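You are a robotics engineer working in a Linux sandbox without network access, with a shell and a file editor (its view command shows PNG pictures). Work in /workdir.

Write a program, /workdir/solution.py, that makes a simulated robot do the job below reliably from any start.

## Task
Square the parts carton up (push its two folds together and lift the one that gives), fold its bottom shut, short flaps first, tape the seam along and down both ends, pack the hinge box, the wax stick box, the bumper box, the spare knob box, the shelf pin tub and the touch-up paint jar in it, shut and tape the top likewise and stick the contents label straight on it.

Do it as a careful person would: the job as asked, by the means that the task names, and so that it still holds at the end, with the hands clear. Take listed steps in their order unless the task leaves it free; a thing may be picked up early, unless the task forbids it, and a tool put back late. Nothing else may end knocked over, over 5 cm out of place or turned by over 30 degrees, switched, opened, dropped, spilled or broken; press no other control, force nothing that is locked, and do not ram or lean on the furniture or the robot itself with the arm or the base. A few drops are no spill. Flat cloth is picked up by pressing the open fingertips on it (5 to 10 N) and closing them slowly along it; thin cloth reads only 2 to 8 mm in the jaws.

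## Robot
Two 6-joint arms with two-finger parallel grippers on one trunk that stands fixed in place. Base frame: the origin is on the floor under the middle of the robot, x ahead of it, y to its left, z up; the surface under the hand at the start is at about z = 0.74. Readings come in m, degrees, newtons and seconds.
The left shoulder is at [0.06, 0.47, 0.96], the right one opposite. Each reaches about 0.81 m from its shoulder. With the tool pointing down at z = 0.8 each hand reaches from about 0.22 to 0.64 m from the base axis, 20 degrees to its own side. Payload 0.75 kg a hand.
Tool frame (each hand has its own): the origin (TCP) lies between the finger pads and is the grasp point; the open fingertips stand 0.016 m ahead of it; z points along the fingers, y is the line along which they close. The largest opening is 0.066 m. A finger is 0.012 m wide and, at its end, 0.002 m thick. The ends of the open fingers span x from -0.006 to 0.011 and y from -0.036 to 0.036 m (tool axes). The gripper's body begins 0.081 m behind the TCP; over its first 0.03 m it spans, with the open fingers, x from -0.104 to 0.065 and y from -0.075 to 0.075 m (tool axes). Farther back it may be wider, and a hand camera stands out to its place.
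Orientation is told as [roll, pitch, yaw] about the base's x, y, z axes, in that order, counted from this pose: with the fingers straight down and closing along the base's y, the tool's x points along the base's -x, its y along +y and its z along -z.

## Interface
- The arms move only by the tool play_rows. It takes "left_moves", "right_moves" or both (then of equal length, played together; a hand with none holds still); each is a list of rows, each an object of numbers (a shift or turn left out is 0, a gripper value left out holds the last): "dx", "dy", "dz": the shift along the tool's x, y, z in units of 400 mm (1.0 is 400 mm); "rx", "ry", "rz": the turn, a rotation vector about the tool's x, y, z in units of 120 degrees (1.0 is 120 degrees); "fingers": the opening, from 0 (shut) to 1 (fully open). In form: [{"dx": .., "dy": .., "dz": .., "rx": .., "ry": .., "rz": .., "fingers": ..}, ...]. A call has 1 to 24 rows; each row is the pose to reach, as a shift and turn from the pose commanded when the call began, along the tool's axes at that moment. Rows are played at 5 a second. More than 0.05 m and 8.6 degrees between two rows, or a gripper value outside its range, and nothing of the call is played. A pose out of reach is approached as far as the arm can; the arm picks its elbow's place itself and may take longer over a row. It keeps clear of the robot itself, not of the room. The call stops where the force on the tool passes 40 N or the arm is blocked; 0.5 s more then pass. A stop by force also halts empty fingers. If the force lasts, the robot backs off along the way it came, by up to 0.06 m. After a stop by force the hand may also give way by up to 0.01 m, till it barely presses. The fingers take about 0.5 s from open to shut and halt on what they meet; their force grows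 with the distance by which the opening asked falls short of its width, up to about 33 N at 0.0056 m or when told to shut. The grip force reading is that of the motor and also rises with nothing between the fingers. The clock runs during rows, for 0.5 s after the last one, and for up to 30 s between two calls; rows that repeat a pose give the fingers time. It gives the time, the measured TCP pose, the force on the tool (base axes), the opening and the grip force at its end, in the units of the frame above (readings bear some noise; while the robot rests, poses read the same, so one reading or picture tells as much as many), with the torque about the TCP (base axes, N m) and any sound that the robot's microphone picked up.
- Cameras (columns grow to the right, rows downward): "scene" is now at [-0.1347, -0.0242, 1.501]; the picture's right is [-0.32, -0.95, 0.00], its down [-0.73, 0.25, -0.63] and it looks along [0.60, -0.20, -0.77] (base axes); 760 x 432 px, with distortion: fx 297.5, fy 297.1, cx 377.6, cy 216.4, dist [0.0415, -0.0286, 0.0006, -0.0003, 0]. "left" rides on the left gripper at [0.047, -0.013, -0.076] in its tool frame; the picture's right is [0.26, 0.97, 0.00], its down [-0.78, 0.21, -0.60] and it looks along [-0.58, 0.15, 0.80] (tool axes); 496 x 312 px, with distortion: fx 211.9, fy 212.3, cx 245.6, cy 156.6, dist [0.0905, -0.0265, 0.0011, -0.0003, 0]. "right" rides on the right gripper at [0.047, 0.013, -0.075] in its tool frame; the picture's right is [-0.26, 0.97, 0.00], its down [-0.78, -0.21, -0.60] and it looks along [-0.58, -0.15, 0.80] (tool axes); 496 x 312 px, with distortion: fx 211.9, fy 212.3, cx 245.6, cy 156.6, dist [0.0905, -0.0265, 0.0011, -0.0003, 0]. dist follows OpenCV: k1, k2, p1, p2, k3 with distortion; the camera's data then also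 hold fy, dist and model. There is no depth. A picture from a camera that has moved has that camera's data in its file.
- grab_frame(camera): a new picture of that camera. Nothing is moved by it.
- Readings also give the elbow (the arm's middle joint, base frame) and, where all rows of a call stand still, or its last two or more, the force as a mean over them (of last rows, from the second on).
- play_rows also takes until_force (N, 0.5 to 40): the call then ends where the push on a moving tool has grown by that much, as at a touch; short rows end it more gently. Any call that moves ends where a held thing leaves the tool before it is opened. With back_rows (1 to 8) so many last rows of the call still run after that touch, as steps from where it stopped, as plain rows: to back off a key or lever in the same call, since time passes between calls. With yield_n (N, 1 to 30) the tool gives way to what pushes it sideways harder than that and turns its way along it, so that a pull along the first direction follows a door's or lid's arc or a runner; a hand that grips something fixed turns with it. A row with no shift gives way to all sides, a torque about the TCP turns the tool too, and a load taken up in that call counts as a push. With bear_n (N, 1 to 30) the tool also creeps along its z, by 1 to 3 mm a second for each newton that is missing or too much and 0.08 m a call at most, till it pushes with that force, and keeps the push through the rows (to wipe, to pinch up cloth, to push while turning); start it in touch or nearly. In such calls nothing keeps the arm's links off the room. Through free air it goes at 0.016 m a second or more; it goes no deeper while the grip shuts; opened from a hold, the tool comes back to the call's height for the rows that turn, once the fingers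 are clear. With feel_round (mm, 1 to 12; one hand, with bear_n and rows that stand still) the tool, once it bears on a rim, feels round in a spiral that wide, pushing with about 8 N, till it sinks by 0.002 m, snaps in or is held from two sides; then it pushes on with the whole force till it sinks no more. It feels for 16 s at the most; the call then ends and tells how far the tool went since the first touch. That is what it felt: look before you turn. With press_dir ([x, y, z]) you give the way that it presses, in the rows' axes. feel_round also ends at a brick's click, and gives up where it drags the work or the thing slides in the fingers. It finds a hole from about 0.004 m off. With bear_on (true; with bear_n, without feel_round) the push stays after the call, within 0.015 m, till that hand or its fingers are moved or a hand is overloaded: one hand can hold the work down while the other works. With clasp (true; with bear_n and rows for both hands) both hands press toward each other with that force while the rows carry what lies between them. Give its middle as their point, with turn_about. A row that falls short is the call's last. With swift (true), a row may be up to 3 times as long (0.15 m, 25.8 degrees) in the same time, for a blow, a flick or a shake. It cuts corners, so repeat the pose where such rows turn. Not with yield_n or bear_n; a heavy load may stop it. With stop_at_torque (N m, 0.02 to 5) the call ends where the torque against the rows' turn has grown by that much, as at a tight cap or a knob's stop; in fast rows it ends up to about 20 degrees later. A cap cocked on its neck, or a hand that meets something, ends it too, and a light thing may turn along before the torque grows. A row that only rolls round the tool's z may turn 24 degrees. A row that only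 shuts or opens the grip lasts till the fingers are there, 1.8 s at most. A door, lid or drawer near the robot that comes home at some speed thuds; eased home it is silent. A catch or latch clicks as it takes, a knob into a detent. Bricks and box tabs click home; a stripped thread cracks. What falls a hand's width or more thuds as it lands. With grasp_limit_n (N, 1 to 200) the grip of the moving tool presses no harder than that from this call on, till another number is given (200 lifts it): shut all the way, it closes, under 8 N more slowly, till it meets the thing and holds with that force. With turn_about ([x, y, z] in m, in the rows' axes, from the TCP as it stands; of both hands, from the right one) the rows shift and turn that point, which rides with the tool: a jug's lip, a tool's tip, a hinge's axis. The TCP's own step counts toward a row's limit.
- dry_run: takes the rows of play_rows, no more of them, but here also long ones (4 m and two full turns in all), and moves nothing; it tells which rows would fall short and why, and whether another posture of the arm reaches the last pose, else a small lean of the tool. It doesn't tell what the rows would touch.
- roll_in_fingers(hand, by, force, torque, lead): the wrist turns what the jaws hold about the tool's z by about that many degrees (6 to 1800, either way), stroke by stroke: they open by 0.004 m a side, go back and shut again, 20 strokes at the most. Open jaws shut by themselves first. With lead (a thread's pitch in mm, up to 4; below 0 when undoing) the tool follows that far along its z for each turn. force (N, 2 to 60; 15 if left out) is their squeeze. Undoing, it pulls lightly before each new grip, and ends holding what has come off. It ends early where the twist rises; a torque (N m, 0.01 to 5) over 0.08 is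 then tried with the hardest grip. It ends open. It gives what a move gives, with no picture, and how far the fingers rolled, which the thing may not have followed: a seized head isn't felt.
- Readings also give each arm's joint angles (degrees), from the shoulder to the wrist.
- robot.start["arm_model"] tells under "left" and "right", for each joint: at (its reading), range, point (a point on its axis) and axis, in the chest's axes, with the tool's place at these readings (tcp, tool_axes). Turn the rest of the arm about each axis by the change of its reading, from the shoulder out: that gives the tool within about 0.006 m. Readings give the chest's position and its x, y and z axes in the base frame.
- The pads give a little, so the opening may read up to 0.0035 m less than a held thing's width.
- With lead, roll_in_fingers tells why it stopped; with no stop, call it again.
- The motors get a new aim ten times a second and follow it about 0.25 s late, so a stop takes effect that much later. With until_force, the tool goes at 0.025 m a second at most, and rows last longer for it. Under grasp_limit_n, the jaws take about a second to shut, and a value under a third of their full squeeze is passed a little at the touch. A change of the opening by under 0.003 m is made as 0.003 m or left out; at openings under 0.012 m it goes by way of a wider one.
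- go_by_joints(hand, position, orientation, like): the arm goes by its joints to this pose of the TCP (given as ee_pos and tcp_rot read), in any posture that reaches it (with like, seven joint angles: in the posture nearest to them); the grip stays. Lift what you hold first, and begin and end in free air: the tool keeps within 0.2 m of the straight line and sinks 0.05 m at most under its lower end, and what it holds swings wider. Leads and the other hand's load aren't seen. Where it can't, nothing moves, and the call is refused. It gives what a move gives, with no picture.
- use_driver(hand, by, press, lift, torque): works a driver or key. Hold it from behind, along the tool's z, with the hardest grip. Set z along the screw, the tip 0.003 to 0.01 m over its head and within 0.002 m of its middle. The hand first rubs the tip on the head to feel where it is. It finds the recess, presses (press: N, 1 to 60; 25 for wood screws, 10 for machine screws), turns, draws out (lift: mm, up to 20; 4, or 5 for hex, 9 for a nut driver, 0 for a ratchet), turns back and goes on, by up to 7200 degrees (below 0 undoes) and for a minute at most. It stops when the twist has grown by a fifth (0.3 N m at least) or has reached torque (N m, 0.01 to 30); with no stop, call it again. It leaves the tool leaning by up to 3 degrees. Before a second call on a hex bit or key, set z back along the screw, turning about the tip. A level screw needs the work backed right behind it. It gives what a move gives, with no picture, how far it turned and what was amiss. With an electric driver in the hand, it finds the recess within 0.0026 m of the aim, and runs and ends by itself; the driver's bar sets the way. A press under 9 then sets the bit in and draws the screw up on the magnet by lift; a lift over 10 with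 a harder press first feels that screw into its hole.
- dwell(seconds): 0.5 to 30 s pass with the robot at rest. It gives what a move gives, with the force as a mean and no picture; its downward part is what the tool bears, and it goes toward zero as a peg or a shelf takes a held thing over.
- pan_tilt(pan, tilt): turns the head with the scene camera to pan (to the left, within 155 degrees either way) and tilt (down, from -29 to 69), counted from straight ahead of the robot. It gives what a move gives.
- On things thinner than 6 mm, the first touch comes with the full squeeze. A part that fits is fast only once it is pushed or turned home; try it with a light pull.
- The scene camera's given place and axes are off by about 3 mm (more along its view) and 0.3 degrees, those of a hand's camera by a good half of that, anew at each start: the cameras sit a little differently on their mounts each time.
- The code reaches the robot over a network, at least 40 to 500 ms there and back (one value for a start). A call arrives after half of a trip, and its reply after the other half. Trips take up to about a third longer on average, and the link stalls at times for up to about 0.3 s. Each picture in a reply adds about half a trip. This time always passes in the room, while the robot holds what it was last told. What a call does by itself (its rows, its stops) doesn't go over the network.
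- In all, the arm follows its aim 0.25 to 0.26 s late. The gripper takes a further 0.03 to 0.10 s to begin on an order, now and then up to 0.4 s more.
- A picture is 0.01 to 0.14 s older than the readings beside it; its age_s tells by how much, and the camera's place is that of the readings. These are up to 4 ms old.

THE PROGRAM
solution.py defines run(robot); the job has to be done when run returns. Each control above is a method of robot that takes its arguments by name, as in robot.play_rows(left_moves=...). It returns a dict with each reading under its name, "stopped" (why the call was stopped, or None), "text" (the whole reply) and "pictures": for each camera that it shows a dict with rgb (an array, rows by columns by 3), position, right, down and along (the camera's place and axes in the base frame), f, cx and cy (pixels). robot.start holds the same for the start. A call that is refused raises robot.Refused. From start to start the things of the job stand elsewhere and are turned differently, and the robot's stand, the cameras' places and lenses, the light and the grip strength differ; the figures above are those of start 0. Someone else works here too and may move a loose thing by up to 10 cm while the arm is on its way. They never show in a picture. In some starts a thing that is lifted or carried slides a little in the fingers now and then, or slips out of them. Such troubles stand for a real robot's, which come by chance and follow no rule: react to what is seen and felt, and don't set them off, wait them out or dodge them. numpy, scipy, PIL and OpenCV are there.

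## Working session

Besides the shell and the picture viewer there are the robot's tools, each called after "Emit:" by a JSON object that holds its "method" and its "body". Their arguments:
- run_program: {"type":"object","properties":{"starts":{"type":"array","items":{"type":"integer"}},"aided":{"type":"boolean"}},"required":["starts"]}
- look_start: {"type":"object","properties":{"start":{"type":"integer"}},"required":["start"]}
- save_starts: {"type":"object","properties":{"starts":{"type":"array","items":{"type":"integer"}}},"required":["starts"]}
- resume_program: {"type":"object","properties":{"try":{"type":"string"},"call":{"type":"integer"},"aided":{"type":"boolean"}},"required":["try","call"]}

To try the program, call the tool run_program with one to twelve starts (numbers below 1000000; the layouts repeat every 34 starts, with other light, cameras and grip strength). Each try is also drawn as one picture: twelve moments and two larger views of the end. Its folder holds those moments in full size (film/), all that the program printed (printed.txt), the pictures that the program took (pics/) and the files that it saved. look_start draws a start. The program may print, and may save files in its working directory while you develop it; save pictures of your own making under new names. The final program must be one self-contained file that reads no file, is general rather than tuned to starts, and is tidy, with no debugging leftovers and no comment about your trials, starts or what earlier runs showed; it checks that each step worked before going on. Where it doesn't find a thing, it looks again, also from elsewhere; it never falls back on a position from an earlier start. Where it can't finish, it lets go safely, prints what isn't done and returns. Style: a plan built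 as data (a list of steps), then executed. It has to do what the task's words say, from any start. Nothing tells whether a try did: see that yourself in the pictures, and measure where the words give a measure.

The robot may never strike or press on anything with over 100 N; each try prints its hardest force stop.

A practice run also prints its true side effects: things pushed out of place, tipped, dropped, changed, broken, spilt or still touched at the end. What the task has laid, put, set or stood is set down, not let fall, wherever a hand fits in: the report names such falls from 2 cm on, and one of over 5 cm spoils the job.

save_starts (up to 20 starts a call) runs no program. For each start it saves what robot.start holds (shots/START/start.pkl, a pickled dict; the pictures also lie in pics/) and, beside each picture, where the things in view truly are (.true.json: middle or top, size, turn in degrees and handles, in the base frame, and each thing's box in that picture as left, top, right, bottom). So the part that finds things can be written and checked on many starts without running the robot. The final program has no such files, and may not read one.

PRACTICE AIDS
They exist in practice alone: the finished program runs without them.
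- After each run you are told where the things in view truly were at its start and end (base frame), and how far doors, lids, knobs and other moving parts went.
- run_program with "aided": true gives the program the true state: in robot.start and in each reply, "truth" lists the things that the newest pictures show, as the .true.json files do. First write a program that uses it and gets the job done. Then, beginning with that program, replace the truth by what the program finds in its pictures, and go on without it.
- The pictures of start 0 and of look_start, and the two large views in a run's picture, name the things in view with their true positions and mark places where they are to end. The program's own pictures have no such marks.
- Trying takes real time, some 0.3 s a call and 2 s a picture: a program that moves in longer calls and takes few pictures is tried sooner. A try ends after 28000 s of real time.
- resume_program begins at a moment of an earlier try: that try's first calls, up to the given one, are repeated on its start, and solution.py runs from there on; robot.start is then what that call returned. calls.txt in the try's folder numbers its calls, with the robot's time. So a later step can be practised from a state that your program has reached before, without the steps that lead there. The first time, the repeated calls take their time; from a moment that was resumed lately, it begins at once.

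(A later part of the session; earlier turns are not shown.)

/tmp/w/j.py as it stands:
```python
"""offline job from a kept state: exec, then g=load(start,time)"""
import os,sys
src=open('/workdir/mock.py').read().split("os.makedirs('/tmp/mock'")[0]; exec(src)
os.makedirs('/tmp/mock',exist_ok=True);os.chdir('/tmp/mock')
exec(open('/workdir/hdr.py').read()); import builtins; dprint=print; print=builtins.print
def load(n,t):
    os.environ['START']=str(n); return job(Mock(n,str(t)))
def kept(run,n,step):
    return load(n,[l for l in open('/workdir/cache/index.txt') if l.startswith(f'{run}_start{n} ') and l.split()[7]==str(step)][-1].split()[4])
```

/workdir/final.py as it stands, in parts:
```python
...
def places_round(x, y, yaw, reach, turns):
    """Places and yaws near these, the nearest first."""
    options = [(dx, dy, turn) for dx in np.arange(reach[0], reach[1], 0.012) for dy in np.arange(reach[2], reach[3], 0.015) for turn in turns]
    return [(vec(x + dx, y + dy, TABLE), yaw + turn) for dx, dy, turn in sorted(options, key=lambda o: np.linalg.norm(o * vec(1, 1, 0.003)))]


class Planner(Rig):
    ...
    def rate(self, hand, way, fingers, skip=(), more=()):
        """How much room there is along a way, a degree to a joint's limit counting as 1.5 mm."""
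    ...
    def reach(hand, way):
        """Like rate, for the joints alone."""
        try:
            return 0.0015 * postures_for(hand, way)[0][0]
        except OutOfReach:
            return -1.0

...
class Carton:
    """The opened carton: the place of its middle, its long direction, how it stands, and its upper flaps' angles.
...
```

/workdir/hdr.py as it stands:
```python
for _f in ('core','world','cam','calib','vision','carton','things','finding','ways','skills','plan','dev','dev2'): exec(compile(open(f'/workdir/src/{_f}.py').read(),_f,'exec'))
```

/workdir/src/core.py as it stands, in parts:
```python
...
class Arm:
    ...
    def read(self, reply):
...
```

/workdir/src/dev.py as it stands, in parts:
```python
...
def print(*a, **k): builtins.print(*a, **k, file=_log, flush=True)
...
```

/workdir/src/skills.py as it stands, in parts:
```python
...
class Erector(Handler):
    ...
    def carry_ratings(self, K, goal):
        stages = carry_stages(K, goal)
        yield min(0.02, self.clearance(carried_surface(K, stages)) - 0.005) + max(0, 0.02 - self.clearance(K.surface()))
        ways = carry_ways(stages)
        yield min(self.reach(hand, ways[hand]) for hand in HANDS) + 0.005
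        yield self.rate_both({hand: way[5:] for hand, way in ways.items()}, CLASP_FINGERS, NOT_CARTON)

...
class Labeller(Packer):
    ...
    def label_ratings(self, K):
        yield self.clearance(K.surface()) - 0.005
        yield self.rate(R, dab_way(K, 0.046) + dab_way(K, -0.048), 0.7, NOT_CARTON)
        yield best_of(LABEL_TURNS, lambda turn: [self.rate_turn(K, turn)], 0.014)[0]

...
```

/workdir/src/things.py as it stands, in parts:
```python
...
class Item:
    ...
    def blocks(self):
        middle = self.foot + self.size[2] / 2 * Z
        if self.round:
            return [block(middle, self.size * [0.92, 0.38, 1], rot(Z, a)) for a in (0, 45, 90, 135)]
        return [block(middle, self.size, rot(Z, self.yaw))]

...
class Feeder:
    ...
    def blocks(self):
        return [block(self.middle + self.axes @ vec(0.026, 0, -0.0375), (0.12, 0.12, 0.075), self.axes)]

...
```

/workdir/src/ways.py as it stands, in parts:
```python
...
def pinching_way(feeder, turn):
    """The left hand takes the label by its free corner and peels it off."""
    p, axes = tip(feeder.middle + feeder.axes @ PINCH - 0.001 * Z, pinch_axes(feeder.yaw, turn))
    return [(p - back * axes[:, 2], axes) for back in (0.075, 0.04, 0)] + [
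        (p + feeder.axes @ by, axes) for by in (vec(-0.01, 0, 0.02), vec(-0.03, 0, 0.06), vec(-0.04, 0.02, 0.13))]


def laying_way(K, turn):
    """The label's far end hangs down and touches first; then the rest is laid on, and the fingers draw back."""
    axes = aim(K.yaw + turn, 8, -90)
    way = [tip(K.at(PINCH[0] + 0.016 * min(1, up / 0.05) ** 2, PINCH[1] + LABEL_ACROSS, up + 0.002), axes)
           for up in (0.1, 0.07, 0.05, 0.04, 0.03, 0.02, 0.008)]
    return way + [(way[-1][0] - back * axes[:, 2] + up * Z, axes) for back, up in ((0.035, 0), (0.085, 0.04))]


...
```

Emit:
{"method": "run_program", "body": {"starts": [39,43,51,34,42,44,46,47,48,49,50,52], "aided": true}}

```text
start 39: the program ran to its end; ended at 1939 s after 900 calls; force stops 0; side effects: none; picture: runs/089_start39/film.png
truly, at the start (base frame, m): parts carton middle [0.435, -0.283, 0.742], turned -98.0 degrees; hinge box middle [0.349, 0.115, 0.76], turned 85.0 degrees; parts carton inside top [0.391, -0.276, 0.828], turned -98.0 degrees; wax stick box middle [0.358, -0.03, 0.751], turned 105.0 degrees; bumper box middle [0.633, 0.078, 0.75], turned 10.0 degrees; spare knob box middle [0.427, -0.01, 0.76], turned 77.0 degrees; shelf pin tub middle [0.508, 0.094, 0.757], turned 37.0 degrees; touch-up paint jar middle [0.442, 0.076, 0.761], turned 1.0 degrees; contents label middle [0.52, -0.04, 0.815], turned -107.0 degrees; parts carton left bottom flap middle [0.351, -0.235, 0.749], turned to 0.0 degrees (shut 90.0, open 0.0); parts carton front bottom flap middle [0.342, -0.269, 0.742], turned to 0.0 degrees (shut 90.0, open 0.0); parts carton left wall middle [0.44, -0.248, 0.749], turned to 2.0 degrees (shut 90.0, open 0.0); green light lead middle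 [0.396, 0.22, 0.743]; label feeder middle [0.545, -0.047, 0.777], turned -107.0 degrees; green plug middle [0.506, 0.172, 0.747], turned -90.0 degrees; parts carton left top flap middle [0.529, -0.261, 0.749], turned to 0.0 degrees (shut 90.0, open 0.0)
truly, at the end (base frame, m): parts carton middle [0.452, -0.115, 0.792], turned -65.0 degrees; contents label middle [0.416, -0.133, 0.845], turned -155.0 degrees
truly, parts that move: parts carton left bottom flap turns from 90 (shut) to 0 (open) degrees: 0 at the start, 0 to 138.8 on the way, 89.7 at the end; parts carton front bottom flap turns from 90 (shut) to 0 (open) degrees: 0 at the start, 0 to 90.3 on the way, 90 at the end; parts carton left wall turns from 90 (shut) to 0 (open) degrees: 2 at the start, 2 to 135 on the way, 88.9 at the end; parts carton left top flap turns from 90 (shut) to 0 (open) degrees: 0 at the start, 0 to 136.5 on the way, 90 at the end; parts carton back bottom flap turns from 90 (shut) to 0 (open) degrees: 0 at the start, 0 to 90.3 on the way, 90 at the end; parts carton back wall turns from 90 (shut) to 0 (open) degrees: 178 at the start, 45 to 178 on the way, 91.1 at the end; parts carton front top flap turns from 90 (shut) to 0 (open) degrees: 0 at the start, -0.4 to 90.3 on the way, 90.3 at the end; parts carton back top flap turns from 90 (shut) to 0 (open) degrees: 0 at the start, -0.6 to 90.3 on the way, 89.7 at the end

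start 43: the program ran to its end; ended at 1632 s after 823 calls; force stops 0; side effects: none; picture: runs/089_start43/film.png
truly, at the start (base frame, m): parts carton middle [0.467, -0.19, 0.742], turned -64.0 degrees; hinge box middle [0.395, 0.152, 0.76], turned 113.0 degrees; parts carton inside top [0.427, -0.209, 0.828], turned -64.0 degrees; wax stick box middle [0.366, 0.036, 0.751], turned -116.0 degrees; bumper box middle [0.518, 0.173, 0.75], turned 123.0 degrees; spare knob box middle [0.445, -0.003, 0.76], turned -128.0 degrees; shelf pin tub middle [0.599, 0.261, 0.757], turned 0.0 degrees; touch-up paint jar middle [0.521, 0.08, 0.761], turned 71.0 degrees; contents label middle [0.641, 0.088, 0.815], turned -102.0 degrees; parts carton left bottom flap middle [0.371, -0.198, 0.749], turned to 0.0 degrees (shut 90.0, open 0.0); parts carton front bottom flap middle [0.383, -0.231, 0.742], turned to 0.0 degrees (shut 90.0, open 0.0); parts carton left wall middle [0.452, -0.158, 0.749], turned to 2.0 degrees (shut 90.0, open 0.0); green light lead middle [0.396, 0.32, 0.743]; green plug middle [0.506, 0.272, 0.747], turned -90.0 degrees; parts carton back bottom flap middle [0.458, -0.384, 0.752], turned to 0.0 degrees (shut 90.0, open 0.0); parts carton left top flap middle [0.533, -0.119, 0.749], turned to 0.0 degrees (shut 90.0, open 0.0)
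truly, at the end (base frame, m): parts carton middle [0.479, -0.088, 0.792], turned -64.0 degrees; contents label middle [0.442, -0.107, 0.845], turned -155.0 degrees; red tape gun middle [0.473, -0.579, 0.769], turned -1.0 degrees
truly, parts that move: parts carton left bottom flap turns from 90 (shut) to 0 (open) degrees: 0 at the start, 0 to 138.9 on the way, 89.7 at the end; parts carton front bottom flap turns from 90 (shut) to 0 (open) degrees: 0 at the start, 0 to 90.3 on the way, 90 at the end; parts carton left wall turns from 90 (shut) to 0 (open) degrees: 2 at the start, 2 to 135 on the way, 89.7 at the end; parts carton back bottom flap turns from 90 (shut) to 0 (open) degrees: 0 at the start, 0 to 90.3 on the way, 90 at the end; parts carton left top flap turns from 90 (shut) to 0 (open) degrees: 0 at the start, 0 to 138.8 on the way, 90 at the end; parts carton front top flap turns from 90 (shut) to 0 (open) degrees: 0 at the start, -1.9 to 90.3 on the way, 90.3 at the end; parts carton back wall turns from 90 (shut) to 0 (open) degrees: 178 at the start, 45 to 178 on the way, 90.3 at the end; parts carton right bottom flap turns from 90 (shut) to 0 (open) degrees: -0 at the start, -0 to 139.7 on the way, 89.7 at the end

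start 51: the program ran to its end; ended at 1853 s after 862 calls; force stops 0; side effects: none; picture: runs/089_start51/film.png
truly, at the start (base frame, m): hinge box middle [0.33, -0.02, 0.76], turned -93.0 degrees; parts carton inside top [0.466, -0.269, 0.828], turned -112.0 degrees; wax stick box middle [0.446, -0.047, 0.751], turned 76.0 degrees; bumper box middle [0.403, 0.096, 0.75], turned -109.0 degrees; spare knob box middle [0.486, 0.122, 0.76], turned 6.0 degrees; shelf pin tub middle [0.591, -0.104, 0.757], turned -70.0 degrees; touch-up paint jar middle [0.512, 0.004, 0.761], turned 174.0 degrees; contents label middle [0.597, 0.027, 0.815], turned -79.0 degrees; parts carton left bottom flap middle [0.437, -0.22, 0.749], turned to 0.0 degrees (shut 90.0, open 0.0); parts carton front bottom flap middle [0.42, -0.251, 0.742], turned to 0.0 degrees (shut 90.0, open 0.0); parts carton left wall middle [0.52, -0.254, 0.749], turned to 2.0 degrees (shut 90.0, open 0.0); parts carton back bottom flap middle [0.356, -0.408, 0.752], turned to 0.0 degrees (shut 90.0, open 0.0); parts carton back wall middle [0.443, -0.443, 0.752], turned to 178.0 degrees (shut 90.0, open 0.0); parts carton left top flap middle [0.603, -0.288, 0.749], turned to 0.0 degrees (shut 90.0, open 0.0); parts carton front top flap middle [0.594, -0.322, 0.742], turned to 0.0 degrees (shut 90.0, open 0.0); green light lead middle [0.396, 0.22, 0.743]
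truly, at the end (base frame, m): parts carton middle [0.47, -0.084, 0.792], turned -64.0 degrees; contents label middle [0.433, -0.103, 0.845], turned -154.0 degrees; red tape gun middle [0.484, -0.684, 0.769], turned -8.0 degrees
truly, parts that move: parts carton left bottom flap turns from 90 (shut) to 0 (open) degrees: 0 at the start, 0 to 138.6 on the way, 89.7 at the end; parts carton front bottom flap turns from 90 (shut) to 0 (open) degrees: 0 at the start, 0 to 90.3 on the way, 90 at the end; parts carton left wall turns from 90 (shut) to 0 (open) degrees: 2 at the start, 2 to 135 on the way, 89.8 at the end; parts carton back bottom flap turns from 90 (shut) to 0 (open) degrees: 0 at the start, 0 to 90.3 on the way, 90 at the end; parts carton back wall turns from 90 (shut) to 0 (open) degrees: 178 at the start, 45 to 178 on the way, 90.2 at the end; parts carton left top flap turns from 90 (shut) to 0 (open) degrees: 0 at the start, 0 to 138.7 on the way, 90 at the end; parts carton front top flap turns from 90 (shut) to 0 (open) degrees: 0 at the start, 0 to 90.3 on the way, 90.3 at the end; parts carton right bottom flap turns from 90 (shut) to 0 (open) degrees: -0 at the start, -0 to 139.4 on the way, 89.7 at the end

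start 34: the program ran to its end; ended at 1892 s after 872 calls; force stops 0; side effects: none; picture: runs/089_start34/film.png
truly, at the start (base frame, m): parts carton middle [0.47, -0.26, 0.742], turned -90.0 degrees; hinge box middle [0.308, 0.049, 0.76], turned 97.0 degrees; parts carton inside top [0.425, -0.26, 0.828], turned -90.0 degrees; wax stick box middle [0.345, -0.045, 0.751], turned -89.0 degrees; bumper box middle [0.424, 0.112, 0.75], turned 159.0 degrees; spare knob box middle [0.42, -0.045, 0.76], turned -89.0 degrees; shelf pin tub middle [0.502, 0.003, 0.757], turned 146.0 degrees; touch-up paint jar middle [0.414, 0.019, 0.761], turned -159.0 degrees; contents label middle [0.59, 0.005, 0.815], turned -90.0 degrees; parts carton left bottom flap middle [0.38, -0.225, 0.749], turned to 0.0 degrees (shut 90.0, open 0.0); parts carton front bottom flap middle [0.376, -0.26, 0.742], turned to 0.0 degrees (shut 90.0, open 0.0); parts carton left wall middle [0.47, -0.225, 0.749], turned to 2.0 degrees (shut 90.0, open 0.0); parts carton back bottom flap middle [0.376, -0.43, 0.752], turned to 0.0 degrees (shut 90.0, open 0.0); green light lead middle [0.396, 0.22, 0.743]; parts carton left top flap middle [0.56, -0.225, 0.749], turned to 0.0 degrees (shut 90.0, open 0.0); parts carton back wall middle [0.47, -0.43, 0.752], turned to 178.0 degrees (shut 90.0, open 0.0)
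truly, at the end (base frame, m): parts carton middle [0.467, -0.089, 0.792], turned -63.0 degrees; contents label middle [0.43, -0.111, 0.845], turned -154.0 degrees; red tape gun middle [0.488, -0.691, 0.769], turned 10.0 degrees
truly, parts that move: parts carton left bottom flap turns from 90 (shut) to 0 (open) degrees: 0 at the start, 0 to 138.3 on the way, 89.7 at the end; parts carton front bottom flap turns from 90 (shut) to 0 (open) degrees: 0 at the start, 0 to 90.3 on the way, 90 at the end; parts carton left wall turns from 90 (shut) to 0 (open) degrees: 2 at the start, 2 to 135 on the way, 89.8 at the end; parts carton back bottom flap turns from 90 (shut) to 0 (open) degrees: 0 at the start, 0 to 90.3 on the way, 90 at the end; parts carton left top flap turns from 90 (shut) to 0 (open) degrees: 0 at the start, 0 to 139 on the way, 90 at the end; parts carton back wall turns from 90 (shut) to 0 (open) degrees: 178 at the start, 45 to 178 on the way, 90.2 at the end; parts carton front top flap turns from 90 (shut) to 0 (open) degrees: 0 at the start, 0 to 90.3 on the way, 90.3 at the end; parts carton back top flap turns from 90 (shut) to 0 (open) degrees: 0 at the start, 0 to 90.3 on the way, 89.7 at the end

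start 42: the program ran to its end; ended at 1660 s after 875 calls; force stops 0; side effects: none; picture: runs/089_start42/film.png
truly, at the start (base frame, m): parts carton middle [0.47, -0.273, 0.742], turned -86.0 degrees; hinge box middle [0.337, 0.099, 0.76], turned -103.0 degrees; parts carton inside top [0.426, -0.276, 0.828], turned -86.0 degrees; wax stick box middle [0.423, 0.046, 0.751], turned -98.0 degrees; bumper box middle [0.395, -0.06, 0.75], turned 162.0 degrees; spare knob box middle [0.575, 0.13, 0.76], turned 103.0 degrees; shelf pin tub middle [0.615, -0.109, 0.757], turned -103.0 degrees; touch-up paint jar middle [0.511, -0.063, 0.761], turned -72.0 degrees; contents label middle [0.594, 0.014, 0.815], turned -86.0 degrees; parts carton left bottom flap middle [0.378, -0.244, 0.749], turned to 0.0 degrees (shut 90.0, open 0.0); parts carton front bottom flap middle [0.377, -0.279, 0.742], turned to 0.0 degrees (shut 90.0, open 0.0); parts carton left wall middle [0.468, -0.238, 0.749], turned to 2.0 degrees (shut 90.0, open 0.0); parts carton back bottom flap middle [0.388, -0.448, 0.752], turned to 0.0 degrees (shut 90.0, open 0.0); green light lead middle [0.396, 0.22, 0.743]; green plug middle [0.506, 0.172, 0.747], turned -90.0 degrees; parts carton back wall middle [0.482, -0.442, 0.752], turned to 178.0 degrees (shut 90.0, open 0.0)
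truly, at the end (base frame, m): parts carton middle [0.46, -0.102, 0.792], turned -66.0 degrees; contents label middle [0.422, -0.117, 0.845], turned -156.0 degrees; red tape gun middle [0.478, -0.645, 0.769], turned 21.0 degrees
truly, parts that move: parts carton left bottom flap turns from 90 (shut) to 0 (open) degrees: 0 at the start, 0 to 139 on the way, 89.7 at the end; parts carton front bottom flap turns from 90 (shut) to 0 (open) degrees: 0 at the start, 0 to 90.3 on the way, 90 at the end; parts carton left wall turns from 90 (shut) to 0 (open) degrees: 2 at the start, 2 to 135 on the way, 89.8 at the end; parts carton back bottom flap turns from 90 (shut) to 0 (open) degrees: 0 at the start, 0 to 90.3 on the way, 90 at the end; parts carton back wall turns from 90 (shut) to 0 (open) degrees: 178 at the start, 45 to 178 on the way, 90.2 at the end; parts carton left top flap turns from 90 (shut) to 0 (open) degrees: 0 at the start, 0 to 139 on the way, 90 at the end; parts carton front top flap turns from 90 (shut) to 0 (open) degrees: 0 at the start, -0.3 to 90.3 on the way, 90.3 at the end; parts carton right bottom flap turns from 90 (shut) to 0 (open) degrees: -0 at the start, -0 to 139.6 on the way, 89.7 at the end

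start 44: the program ran to its end; ended at 1644 s after 877 calls; force stops 0; side effects: none; picture: runs/089_start44/film.png
truly, at the start (base frame, m): parts carton middle [0.47, -0.265, 0.742], turned -88.0 degrees; hinge box middle [0.344, 0.085, 0.76], turned 4.0 degrees; parts carton inside top [0.425, -0.266, 0.828], turned -88.0 degrees; wax stick box middle [0.372, -0.034, 0.751], turned -158.0 degrees; bumper box middle [0.448, 0.083, 0.75], turned -178.0 degrees; spare knob box middle [0.451, -0.104, 0.76], turned 12.0 degrees; shelf pin tub middle [0.531, 0.049, 0.757], turned -150.0 degrees; touch-up paint jar middle [0.479, -0.028, 0.761], turned 178.0 degrees; contents label middle [0.628, 0.045, 0.815], turned -108.0 degrees; green light lead middle [0.396, 0.22, 0.743]; green plug middle [0.506, 0.172, 0.747], turned -90.0 degrees; parts carton left bottom flap middle [0.379, -0.232, 0.749], turned to 0.0 degrees (shut 90.0, open 0.0); parts carton front bottom flap middle [0.376, -0.267, 0.742], turned to 0.0 degrees (shut 90.0, open 0.0); parts carton left wall middle [0.469, -0.229, 0.749], turned to 2.0 degrees (shut 90.0, open 0.0); label feeder middle [0.653, 0.037, 0.777], turned -108.0 degrees; green plug middle [0.506, 0.268, 0.747], turned -90.0 degrees
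truly, at the end (base frame, m): parts carton middle [0.479, -0.08, 0.792], turned -64.0 degrees; contents label middle [0.444, -0.1, 0.845], turned -151.0 degrees; red tape gun middle [0.482, -0.637, 0.769], turned 19.0 degrees
truly, parts that move: parts carton left bottom flap turns from 90 (shut) to 0 (open) degrees: 0 at the start, 0 to 138.8 on the way, 89.7 at the end; parts carton front bottom flap turns from 90 (shut) to 0 (open) degrees: 0 at the start, 0 to 90.3 on the way, 90 at the end; parts carton left wall turns from 90 (shut) to 0 (open) degrees: 2 at the start, 2 to 135 on the way, 89.8 at the end; parts carton back bottom flap turns from 90 (shut) to 0 (open) degrees: 0 at the start, 0 to 90.3 on the way, 90 at the end; parts carton left top flap turns from 90 (shut) to 0 (open) degrees: 0 at the start, 0 to 138.9 on the way, 90 at the end; parts carton front top flap turns from 90 (shut) to 0 (open) degrees: 0 at the start, -0.5 to 90.3 on the way, 90.3 at the end; parts carton back wall turns from 90 (shut) to 0 (open) degrees: 178 at the start, 45 to 178 on the way, 90.2 at the end; parts carton back top flap turns from 90 (shut) to 0 (open) degrees: 0 at the start, 0 to 90.3 on the way, 89.8 at the end

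start 46: the program ran to its end; ended at 2073 s after 934 calls; force stops 1, the hardest at 46 N; side effects: none; picture: runs/089_start46/film.png
truly, at the start (base frame, m): hinge box middle [0.341, 0.11, 0.76], turned -37.0 degrees; parts carton inside top [0.419, -0.261, 0.828], turned -91.0 degrees; wax stick box middle [0.327, -0.031, 0.751], turned 31.0 degrees; bumper box middle [0.432, 0.086, 0.75], turned -91.0 degrees; spare knob box middle [0.41, -0.013, 0.76], turned 103.0 degrees; shelf pin tub middle [0.502, 0.039, 0.757], turned -79.0 degrees; touch-up paint jar middle [0.543, -0.033, 0.761], turned -77.0 degrees; contents label middle [0.593, 0.068, 0.815], turned -91.0 degrees; parts carton left bottom flap middle [0.374, -0.225, 0.749], turned to 0.0 degrees (shut 90.0, open 0.0); parts carton front bottom flap middle [0.37, -0.26, 0.742], turned to 0.0 degrees (shut 90.0, open 0.0); parts carton left wall middle [0.464, -0.227, 0.749], turned to 2.0 degrees (shut 90.0, open 0.0); green light lead middle [0.396, 0.22, 0.743]; parts carton back bottom flap middle [0.367, -0.43, 0.752], turned to 0.0 degrees (shut 90.0, open 0.0); parts carton left top flap middle [0.554, -0.228, 0.749], turned to 0.0 degrees (shut 90.0, open 0.0); green plug middle [0.506, 0.172, 0.747], turned -90.0 degrees; parts carton front top flap middle [0.557, -0.263, 0.742], turned to 0.0 degrees (shut 90.0, open 0.0)
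truly, at the end (base frame, m): parts carton middle [0.459, -0.085, 0.792], turned -66.0 degrees; contents label middle [0.423, -0.103, 0.845], turned -157.0 degrees; red tape gun middle [0.462, -0.637, 0.769], turned 14.0 degrees
truly, parts that move: parts carton left bottom flap turns from 90 (shut) to 0 (open) degrees: 0 at the start, 0 to 138.9 on the way, 89.7 at the end; parts carton front bottom flap turns from 90 (shut) to 0 (open) degrees: 0 at the start, 0 to 90.3 on the way, 90 at the end; parts carton left wall turns from 90 (shut) to 0 (open) degrees: 2 at the start, 2 to 135 on the way, 89.7 at the end; parts carton back bottom flap turns from 90 (shut) to 0 (open) degrees: 0 at the start, 0 to 90.3 on the way, 90 at the end; parts carton left top flap turns from 90 (shut) to 0 (open) degrees: 0 at the start, 0 to 139.3 on the way, 90 at the end; parts carton front top flap turns from 90 (shut) to 0 (open) degrees: 0 at the start, -1.2 to 90.3 on the way, 90.3 at the end; parts carton back wall turns from 90 (shut) to 0 (open) degrees: 178 at the start, 45 to 178 on the way, 90.3 at the end; parts carton back top flap turns from 90 (shut) to 0 (open) degrees: 0 at the start, 0 to 90.3 on the way, 89.7 at the end

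start 47: the program ran to its end; ended at 1609 s after 847 calls; force stops 2, the hardest at 40 N; side effects: none; picture: runs/089_start47/film.png
truly, at the start (base frame, m): hinge box middle [0.413, 0.051, 0.76], turned 120.0 degrees; parts carton inside top [0.425, -0.26, 0.828], turned -90.0 degrees; wax stick box middle [0.506, -0.045, 0.751], turned 69.0 degrees; bumper box middle [0.57, 0.107, 0.75], turned -22.0 degrees; spare knob box middle [0.314, -0.073, 0.76], turned -76.0 degrees; shelf pin tub middle [0.331, 0.132, 0.757], turned 42.0 degrees; touch-up paint jar middle [0.329, 0.069, 0.761], turned 92.0 degrees; contents label middle [0.59, 0.005, 0.815], turned -90.0 degrees; parts carton front bottom flap middle [0.376, -0.26, 0.742], turned to 0.0 degrees (shut 90.0, open 0.0); parts carton left bottom flap middle [0.38, -0.225, 0.749], turned to 0.0 degrees (shut 90.0, open 0.0); parts carton back bottom flap middle [0.376, -0.43, 0.752], turned to 0.0 degrees (shut 90.0, open 0.0); parts carton left wall middle [0.47, -0.225, 0.749], turned to 2.0 degrees (shut 90.0, open 0.0); parts carton back wall middle [0.47, -0.43, 0.752], turned to 178.0 degrees (shut 90.0, open 0.0); green light lead middle [0.396, 0.22, 0.743]; parts carton left top flap middle [0.56, -0.225, 0.749], turned to 0.0 degrees (shut 90.0, open 0.0); parts carton front top flap middle [0.564, -0.26, 0.742], turned to 0.0 degrees (shut 90.0, open 0.0)
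truly, at the end (base frame, m): parts carton middle [0.484, -0.08, 0.792], turned -63.0 degrees; contents label middle [0.449, -0.099, 0.845], turned -153.0 degrees; red tape gun middle [0.489, -0.694, 0.769], turned 10.0 degrees
truly, parts that move: parts carton front bottom flap turns from 90 (shut) to 0 (open) degrees: 0 at the start, 0 to 90.3 on the way, 90 at the end; parts carton left bottom flap turns from 90 (shut) to 0 (open) degrees: 0 at the start, 0 to 138.5 on the way, 89.7 at the end; parts carton back bottom flap turns from 90 (shut) to 0 (open) degrees: 0 at the start, 0 to 90.3 on the way, 90 at the end; parts carton left wall turns from 90 (shut) to 0 (open) degrees: 2 at the start, 2 to 135 on the way, 89.8 at the end; parts carton back wall turns from 90 (shut) to 0 (open) degrees: 178 at the start, 45 to 178 on the way, 90.2 at the end; parts carton left top flap turns from 90 (shut) to 0 (open) degrees: 0 at the start, 0 to 138.6 on the way, 90 at the end; parts carton front top flap turns from 90 (shut) to 0 (open) degrees: 0 at the start, -0.5 to 90.3 on the way, 90.3 at the end; parts carton back top flap turns from 90 (shut) to 0 (open) degrees: 0 at the start, 0 to 90.3 on the way, 89.8 at the end

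start 48: the program ran to its end; ended at 1843 s after 1000 calls; force stops 0; side effects: none; picture: runs/089_start48/film.png
truly, at the start (base frame, m): parts carton middle [0.436, -0.301, 0.742], turned -95.0 degrees; hinge box middle [0.417, 0.049, 0.76], turned -104.0 degrees; parts carton inside top [0.391, -0.297, 0.828], turned -95.0 degrees; wax stick box middle [0.515, -0.062, 0.751], turned 160.0 degrees; bumper box middle [0.374, 0.136, 0.75], turned -6.0 degrees; spare knob box middle [0.42, -0.045, 0.76], turned -89.0 degrees; shelf pin tub middle [0.336, 0.02, 0.757], turned -44.0 degrees; touch-up paint jar middle [0.506, 0.038, 0.761], turned -109.0 degrees; contents label middle [0.588, 0.047, 0.815], turned -94.0 degrees; parts carton left wall middle [0.439, -0.266, 0.749], turned to 2.0 degrees (shut 90.0, open 0.0); green light lead middle [0.396, 0.22, 0.743]; parts carton left bottom flap middle [0.349, -0.258, 0.749], turned to 0.0 degrees (shut 90.0, open 0.0); green plug middle [0.506, 0.172, 0.747], turned -90.0 degrees; parts carton front bottom flap middle [0.342, -0.293, 0.742], turned to 0.0 degrees (shut 90.0, open 0.0); parts carton back wall middle [0.421, -0.47, 0.752], turned to 178.0 degrees (shut 90.0, open 0.0); parts carton back bottom flap middle [0.328, -0.462, 0.752], turned to 0.0 degrees (shut 90.0, open 0.0)
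truly, at the end (base frame, m): parts carton middle [0.471, -0.102, 0.792], turned -64.0 degrees; contents label middle [0.435, -0.12, 0.845], turned -151.0 degrees
truly, parts that move: parts carton left wall turns from 90 (shut) to 0 (open) degrees: 2 at the start, 2 to 135 on the way, 89.7 at the end; parts carton left bottom flap turns from 90 (shut) to 0 (open) degrees: 0 at the start, 0 to 138.4 on the way, 89.7 at the end; parts carton front bottom flap turns from 90 (shut) to 0 (open) degrees: 0 at the start, 0 to 90.3 on the way, 90 at the end; parts carton back wall turns from 90 (shut) to 0 (open) degrees: 178 at the start, 45 to 178 on the way, 90.3 at the end; parts carton back bottom flap turns from 90 (shut) to 0 (open) degrees: 0 at the start, 0 to 90.3 on the way, 90 at the end; parts carton right bottom flap turns from 90 (shut) to 0 (open) degrees: -0 at the start, -0 to 139.7 on the way, 89.7 at the end; parts carton left top flap turns from 90 (shut) to 0 (open) degrees: 0 at the start, 0 to 139.1 on the way, 90 at the end; parts carton front top flap turns from 90 (shut) to 0 (open) degrees: 0 at the start, -0.5 to 90.3 on the way, 90.3 at the end

start 49: the program ran to its end; ended at 1523 s after 847 calls; force stops 0; side effects: none; picture: runs/089_start49/film.png
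truly, at the start (base frame, m): parts carton middle [0.47, -0.16, 0.742], turned -90.0 degrees; hinge box middle [0.379, 0.114, 0.76], turned 133.0 degrees; parts carton inside top [0.425, -0.16, 0.828], turned -90.0 degrees; wax stick box middle [0.493, -0.005, 0.751], turned 171.0 degrees; bumper box middle [0.37, 0.013, 0.75], turned 65.0 degrees; spare knob box middle [0.463, 0.06, 0.76], turned 94.0 degrees; shelf pin tub middle [0.425, 0.228, 0.757], turned -176.0 degrees; touch-up paint jar middle [0.581, 0.202, 0.761], turned 87.0 degrees; contents label middle [0.59, 0.105, 0.815], turned -90.0 degrees; parts carton left bottom flap middle [0.38, -0.125, 0.749], turned to 0.0 degrees (shut 90.0, open 0.0); parts carton front bottom flap middle [0.376, -0.16, 0.742], turned to 0.0 degrees (shut 90.0, open 0.0); parts carton back bottom flap middle [0.376, -0.33, 0.752], turned to 0.0 degrees (shut 90.0, open 0.0); parts carton left wall middle [0.47, -0.125, 0.749], turned to 2.0 degrees (shut 90.0, open 0.0); green light lead middle [0.396, 0.32, 0.743]; green plug middle [0.506, 0.272, 0.747], turned -90.0 degrees; parts carton back wall middle [0.47, -0.33, 0.752], turned to 178.0 degrees (shut 90.0, open 0.0)
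truly, at the end (base frame, m): parts carton middle [0.479, -0.097, 0.792], turned -63.0 degrees; contents label middle [0.443, -0.115, 0.845], turned -154.0 degrees; red tape gun middle [0.488, -0.584, 0.769], turned 9.0 degrees
truly, parts that move: parts carton left bottom flap turns from 90 (shut) to 0 (open) degrees: 0 at the start, 0 to 139.1 on the way, 89.7 at the end; parts carton front bottom flap turns from 90 (shut) to 0 (open) degrees: 0 at the start, 0 to 90.3 on the way, 90 at the end; parts carton back bottom flap turns from 90 (shut) to 0 (open) degrees: 0 at the start, 0 to 90.3 on the way, 90 at the end; parts carton left wall turns from 90 (shut) to 0 (open) degrees: 2 at the start, 2 to 135 on the way, 89.6 at the end; parts carton back wall turns from 90 (shut) to 0 (open) degrees: 178 at the start, 45 to 178 on the way, 90.4 at the end; parts carton left top flap turns from 90 (shut) to 0 (open) degrees: 0 at the start, 0 to 139 on the way, 90 at the end; parts carton front top flap turns from 90 (shut) to 0 (open) degrees: 0 at the start, -1.8 to 90.3 on the way, 90.3 at the end; parts carton back top flap turns from 90 (shut) to 0 (open) degrees: 0 at the start, 0 to 90.3 on the way, 89.8 at the end

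start 50: the program ran to its end; ended at 1762 s after 871 calls; force stops 0; side effects: none; picture: runs/089_start50/film.png
truly, at the start (base frame, m): parts carton middle [0.457, -0.281, 0.742], turned -77.0 degrees; hinge box middle [0.361, 0.038, 0.76], turned -163.0 degrees; parts carton inside top [0.413, -0.291, 0.828], turned -77.0 degrees; wax stick box middle [0.367, -0.052, 0.751], turned 31.0 degrees; bumper box middle [0.598, 0.129, 0.75], turned 101.0 degrees; spare knob box middle [0.467, -0.089, 0.76], turned 107.0 degrees; shelf pin tub middle [0.449, 0.09, 0.757], turned 166.0 degrees; touch-up paint jar middle [0.472, 0.001, 0.761], turned 154.0 degrees; contents label middle [0.563, 0.01, 0.815], turned -89.0 degrees; parts carton back bottom flap middle [0.402, -0.467, 0.752], turned to 0.0 degrees (shut 90.0, open 0.0); parts carton back wall middle [0.494, -0.447, 0.752], turned to 178.0 degrees (shut 90.0, open 0.0); parts carton front bottom flap middle [0.365, -0.301, 0.742], turned to 0.0 degrees (shut 90.0, open 0.0); parts carton left bottom flap middle [0.361, -0.266, 0.749], turned to 0.0 degrees (shut 90.0, open 0.0); parts carton left wall middle [0.449, -0.247, 0.749], turned to 2.0 degrees (shut 90.0, open 0.0); parts carton back top flap middle [0.585, -0.426, 0.752], turned to 0.0 degrees (shut 90.0, open 0.0); label feeder middle [0.589, 0.011, 0.777], turned -89.0 degrees
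truly, at the end (base frame, m): parts carton middle [0.471, -0.121, 0.792], turned -68.0 degrees; contents label middle [0.563, 0.01, 0.815], turned -89.0 degrees; red tape gun middle [0.491, -0.673, 0.769], turned 14.0 degrees
truly, parts that move: parts carton back bottom flap turns from 90 (shut) to 0 (open) degrees: 0 at the start, 0 to 90.3 on the way, 90 at the end; parts carton back wall turns from 90 (shut) to 0 (open) degrees: 178 at the start, 45 to 178 on the way, 90.2 at the end; parts carton front bottom flap turns from 90 (shut) to 0 (open) degrees: 0 at the start, 0 to 90.3 on the way, 90 at the end; parts carton left bottom flap turns from 90 (shut) to 0 (open) degrees: 0 at the start, 0 to 138.5 on the way, 89.7 at the end; parts carton left wall turns from 90 (shut) to 0 (open) degrees: 2 at the start, 2 to 135 on the way, 89.8 at the end; parts carton back top flap turns from 90 (shut) to 0 (open) degrees: 0 at the start, 0 to 90.3 on the way, 90.1 at the end; parts carton left top flap turns from 90 (shut) to 0 (open) degrees: 0 at the start, 0 to 139.1 on the way, 90 at the end; parts carton front top flap turns from 90 (shut) to 0 (open) degrees: 0 at the start, -1 to 90.3 on the way, 90.3 at the end
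FAILED lay the label on

start 52: the program ran to its end; ended at 2002 s after 916 calls; force stops 1, the hardest at 42 N; side effects: none; picture: runs/089_start52/film.png
truly, at the start (base frame, m): parts carton middle [0.367, -0.346, 0.742], turned -85.0 degrees; hinge box middle [0.312, -0.042, 0.76], turned -103.0 degrees; parts carton inside top [0.322, -0.35, 0.828], turned -85.0 degrees; wax stick box middle [0.285, -0.138, 0.751], turned -31.0 degrees; bumper box middle [0.46, -0.042, 0.75], turned -130.0 degrees; spare knob box middle [0.375, -0.169, 0.76], turned -50.0 degrees; shelf pin tub middle [0.545, -0.011, 0.757], turned -178.0 degrees; touch-up paint jar middle [0.467, -0.151, 0.761], turned -72.0 degrees; contents label middle [0.568, -0.141, 0.815], turned -99.0 degrees; green plug middle [0.456, 0.072, 0.747], turned -90.0 degrees; green light lead middle [0.346, 0.12, 0.743]; green plug middle [0.456, 0.168, 0.747], turned -90.0 degrees; parts carton left bottom flap middle [0.274, -0.32, 0.749], turned to 0.0 degrees (shut 90.0, open 0.0); parts carton left wall middle [0.363, -0.311, 0.749], turned to 2.0 degrees (shut 90.0, open 0.0); parts carton front bottom flap middle [0.273, -0.355, 0.742], turned to 0.0 degrees (shut 90.0, open 0.0); label feeder middle [0.594, -0.145, 0.777], turned -99.0 degrees
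truly, at the end (base frame, m): parts carton middle [0.446, -0.127, 0.792], turned -66.0 degrees; contents label middle [0.408, -0.147, 0.845], turned -156.0 degrees
truly, parts that move: parts carton left bottom flap turns from 90 (shut) to 0 (open) degrees: 0 at the start, 0 to 138.4 on the way, 89.7 at the end; parts carton left wall turns from 90 (shut) to 0 (open) degrees: 2 at the start, 2 to 135 on the way, 89.8 at the end; parts carton front bottom flap turns from 90 (shut) to 0 (open) degrees: 0 at the start, 0 to 90.3 on the way, 90 at the end; parts carton back bottom flap turns from 90 (shut) to 0 (open) degrees: 0 at the start, 0 to 90.3 on the way, 90 at the end; parts carton back wall turns from 90 (shut) to 0 (open) degrees: 178 at the start, 45 to 178 on the way, 90.2 at the end; parts carton back top flap turns from 90 (shut) to 0 (open) degrees: 0 at the start, -0.2 to 90.3 on the way, 89.6 at the end; parts carton left top flap turns from 90 (shut) to 0 (open) degrees: 0 at the start, 0 to 138.7 on the way, 90 at the end; parts carton front top flap turns from 90 (shut) to 0 (open) degrees: 0 at the start, -1 to 90.3 on the way, 90.3 at the end
```

```bash
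cd /workdir; cat > tri.sh <<'E'
#!/bin/sh
for r in runs/$1_*; do echo "$r: $(grep -E '^(Trouble|FAILED|Looking)|stopped in|REFUSED' $r/log.txt | cut -c1-80 | uniq -c | sed 's/  */ /g; s/Trouble: //; s/the force on the tool passed its.*/F/' | tr '\n' ';' | cut -c1-430)"; done
E
chmod +x tri.sh; ./tri.sh 089; sed -n '/^== 23/,$p' runs/089_start50/log.txt | cut -c1-170 | head -50; grep -h there runs/089*/log.txt | awk '{n=$2$3; v=$NF; a[n]=a[n]" "v} END{for(k in a) print k,a[k]}' | while read k r; do echo $k $(echo $r | tr ' ' '\n' | sort -n | tr '\n' ' '); done
```

```text
runs/089_start34:  1 the fingers missed the bumper box; 1 >> 749 ['heard: thud', 'stopped in row 6 (right hand): the held thing left th; 1 something slipped out of the right hand; 1 cannot find the tape gun;
runs/089_start39:  1 >> 185 ['stopped in row 5 (left hand): the held thing left the tool; the comm; 1 something slipped out of the left hand; 1 >> 515 ['stopped in row 5 (left hand): the held thing left the tool; the comm; 1 something slipped out of the left hand; 1 the long flaps jam;
runs/089_start42:  1 >> REFUSED 124 go_by_joints it found no way there; nothing moved [ 28. 17.; 1 >> REFUSED 144 go_by_joints it found no way there; nothing moved [ -25. 9.;
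runs/089_start43: 
runs/089_start44:  1 >> REFUSED 169 go_by_joints it found no way there; nothing moved [ -19. 10.; 1 >> REFUSED 524 go_by_joints it found no way there; nothing moved [ 52. -7. ;
runs/089_start46:  1 the long flaps jam; 1 >> 703 ['stopped in row 5 (right hand): F; 1 the short flaps jam;
runs/089_start47: 
runs/089_start48:  1 the tape does not run along the whole seam and down both ends; 1 >> 637 ['heard: thud', 'stopped in row 11 (left hand): the held thing left th; 1 something slipped out of the left hand;
runs/089_start49:  1 the spare knob box is not where it was;
runs/089_start50:  1 >> REFUSED 168 go_by_joints it found no way there; nothing moved [ -21. 10.; 4 there is no place for the carton that both hands can reach; 1 FAILED 23;
runs/089_start51: 
runs/089_start52:  1 >> 91 ['stopped in row 5 (left hand): F; 1 >> REFUSED 108 go_by_joints it found no way there; nothing moved [-26. -2. ;
== 23 lay the label on t=1635 real 1703
#842 see label [2. 1.] 0 [0.74 1.  ]
#845 see carton at [ 0.393 -0.155] -67.6 sh 1 fl [90. 90.] [0.96]
  best -0.0041 215
Trouble: there is no place for the carton that both hands can reach
#846 see carton at [ 0.392 -0.154] -67.9 sh 1 fl [90. 90.] [0.97]
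#849 see label [2. 1.] -1 [0.74 1.  ]
#852 see carton at [ 0.393 -0.155] -67.6 sh 1 fl [90. 90.] [0.92]
  best -0.0041 215
Trouble: there is no place for the carton that both hands can reach
#853 see carton at [ 0.393 -0.155] -67.7 sh 1 fl [90. 90.] [0.95]
#856 see label [2. 1.] -0 [0.74 1.  ]
#859 see carton at [ 0.393 -0.155] -67.5 sh 1 fl [90. 90.] [0.95]
  best -0.0041 215
Trouble: there is no place for the carton that both hands can reach
#860 see carton at [ 0.392 -0.154] -67.9 sh 1 fl [90. 90.] [0.97]
#863 see label [2. 1.] -0 [0.74 1.  ]
#866 see carton at [ 0.393 -0.155] -67.5 sh 1 fl [90. 90.] [0.93]
  best -0.0041 215
Trouble: there is no place for the carton that both hands can reach
#867 see carton at [ 0.392 -0.154] -67.9 sh 1 fl [90. 90.] [0.97]
FAILED 23
thereis reach reach reach reach
bumperbox 0.01 0.67 0.91 0.92 0.93 0.93 0.94 0.95 0.95 0.95 0.95 0.95 0.95 0.96 0.96 0.96 0.96 0.96 0.96 0.97 0.97 0.97 0.97 0.97 0.97 0.98 0.98 0.98 0.98
REFUSED524 45.]
REFUSED168 -63.]
REFUSED169 -68.]
spareknob 0.91 0.92 0.92 0.92 0.93 0.94 0.94 0.95 0.95 0.95 0.95 0.95 0.95 0.95 0.96 0.96 0.97 0.97 0.97 0.97 0.98 0.98 0.98 0.98 0.98 0.99 0.99
waxstick 0.95 0.96 0.96 0.96 0.97 0.97 0.97 0.97 0.97 0.97 0.97 0.97 0.98 0.98 0.98 0.98 0.98 0.98 0.98 0.98 0.98 0.98 0.98 0.98 0.99 0.99 0.99 0.99 0.99 1.0
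touch-uppaint 0.81 0.83 0.83 0.84 0.84 0.84 0.85 0.87 0.87 0.87 0.88 0.88 0.88 0.88 0.89 0.89 0.89 0.9 0.91 0.92 0.92 0.94 0.97 0.97 0.98 0.99
REFUSED124 91.]
shelfpin 0.78 0.78 0.8 0.8 0.81 0.83 0.83 0.84 0.84 0.84 0.85 0.86 0.86 0.88 0.88 0.88 0.89 0.91 0.91 0.92 0.92 0.93 0.93 0.94 0.94 0.94
hingebox 0.95 0.95 0.95 0.95 0.95 0.96 0.96 0.96 0.96 0.96 0.97 0.97 0.97 0.97 0.97 0.98 0.98 0.98 0.99 0.99 0.99 0.99 0.99 1.0 1.0 1.0
REFUSED108 -62.]
REFUSED144 108.]
```

```bash
cd /workdir && cat > /tmp/w/t58.py <<'E'
exec(open('/tmp/w/j.py').read())
g=kept('089',50,22); K=g.carton
print('feeder',g.feeder.middle,g.feeder.yaw,'K',K.centre,K.yaw)
rows=[]
for at in places_round(0.355, -0.15, -56, (-0.036, 0.03, -0.06, 0.065), (0, -5, 5, -10)):
    G=Carton(*at,UPRIGHT,K.flaps); r=list(g.label_ratings(G)); rows.append((min(r),at,r,G))
rows.sort(key=lambda r:-r[0])
for m,at,r,G in rows[:6]:
    print(at,np.round(r,4),np.round(list(g.carry_ratings(K,G)),4))
    skip=NOT_CARTON+('label',)
    for turn in LABEL_TURNS: print('    ',turn,round(g.rate(L,laying_way(G,turn),0,skip),4),round(g.rate(L,pinching_way(g.feeder,turn),.35,skip,G.blocks()),4),round(g.rate(L,pinching_way(g.feeder,turn),.35,skip),4),round(g.reach(L,pinching_way(g.feeder,turn)),4),round(g.reach(L,laying_way(G,turn)),4))
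    if m<rows[1][0]: break
E
python3 /tmp/w/t58.py; for r in runs/08[4-9]_*; do echo $r $(sed -n '/^== 2[23] lay/,$p' $r/log.txt | grep -E "best|goal" | head -3 | tr '\n' ' '); done | grep best | cut -c1-130
```

```text
feeder [0.5646 0.0108 0.815 ] 0.9537776112499082 K [ 0.3927 -0.1546  0.792 ] -67.68646057441445
(array([ 0.355, -0.15 ,  0.74 ]), -61) [0.0325 0.0578 0.0175] [ 0.02    0.0269 -0.0327]
     -55 0.0076 0.015 0.015 0.0305 0.0076
     -60 0.0006 0.0145 0.0145 0.0296 0.0006
     -50 0.0131 0.0154 0.0154 0.031 0.0131
     -65 -1.0 0.014 0.014 0.0283 -1.0
     -45 0.0177 0.0155 0.0155 0.0312 0.0177
     -70 -1.0 0.0135 0.0135 0.0266 -1.0
(array([ 0.367, -0.135,  0.74 ]), -61) [0.0445 0.0532 0.0175] [ 0.02    0.0249 -0.0214]
     -55 0.0078 0.015 0.015 0.0305 0.0078
     -60 0.0008 0.0145 0.0145 0.0296 0.0008
     -50 0.0133 0.0154 0.0154 0.031 0.0133
     -65 -1.0 0.014 0.014 0.0283 -1.0
     -45 0.018 0.0155 0.0155 0.0312 0.018
     -70 -1.0 0.0135 0.0135 0.0266 -1.0
(array([ 0.355, -0.18 ,  0.74 ]), -56) [0.0274 0.0578 0.0175] [ 0.02    0.0226 -0.0342]
     -55 0.0086 0.015 0.015 0.0305 0.0086
     -60 0.0022 0.0145 0.0145 0.0296 0.0022
     -50 0.0137 0.0154 0.0154 0.031 0.0137
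     -65 -1.0 0.014 0.014 0.0283 -1.0
     -45 0.0179 0.0155 0.0155 0.0312 0.0179
     -70 -1.0 0.0135 0.0135 0.0266 -1.0
(array([ 0.379, -0.12 ,  0.74 ]), -61) [0.0565 0.0484 0.0175] [ 0.02    0.0224 -0.0146]
     -55 0.0077 0.015 0.015 0.0305 0.0077
     -60 0.0006 0.0145 0.0145 0.0296 0.0006
     -50 0.0133 0.0154 0.0154 0.031 0.0133
     -65 -1.0 0.014 0.014 0.0283 -1.0
     -45 0.018 0.0155 0.0155 0.0312 0.018
     -70 -1.0 0.0135 0.0135 0.0266 -1.0
(array([ 0.343, -0.135,  0.74 ]), -61) [0.0205 0.0578 0.0174] [ 0.02    0.0269 -0.0344]
     -55 0.0135 0.015 0.015 0.0305 0.0135
     -60 0.0078 0.0145 0.0145 0.0296 0.0078
     -50 0.0182 0.0154 0.0154 0.031 0.0182
     -65 0.0007 0.014 0.014 0.0283 0.0007
     -45 0.0223 0.0155 0.0155 0.0312 0.0223
     -70 -1.0 0.0135 0.0135 0.0266 -1.0
runs/088_start34 best 0.0107 121 goal [ 0.379 -0.12 0.792] -66
runs/088_start36 best 0.0017 215 goal [ 0.379 -0.09 0.792] -66
runs/088_start38 best 0.0094 135 goal [ 0.379 -0.12 0.792] -66
runs/088_start40 best -0.0008 215 goal [ 0.367 -0.09 0.792] -66
runs/088_start45 best 0.003 215 goal [ 0.379 -0.09 0.792] -66
runs/089_start42 best 0.0104 101 goal [ 0.379 -0.135 0.792] -66
runs/089_start46 best 0.0123 121 goal [ 0.379 -0.12 0.792] -66
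runs/089_start50 best -0.0041 215 best -0.0041 215 best -0.0041 215
runs/089_start52 best -0.0001 215 goal [ 0.367 -0.165 0.792] -66
```

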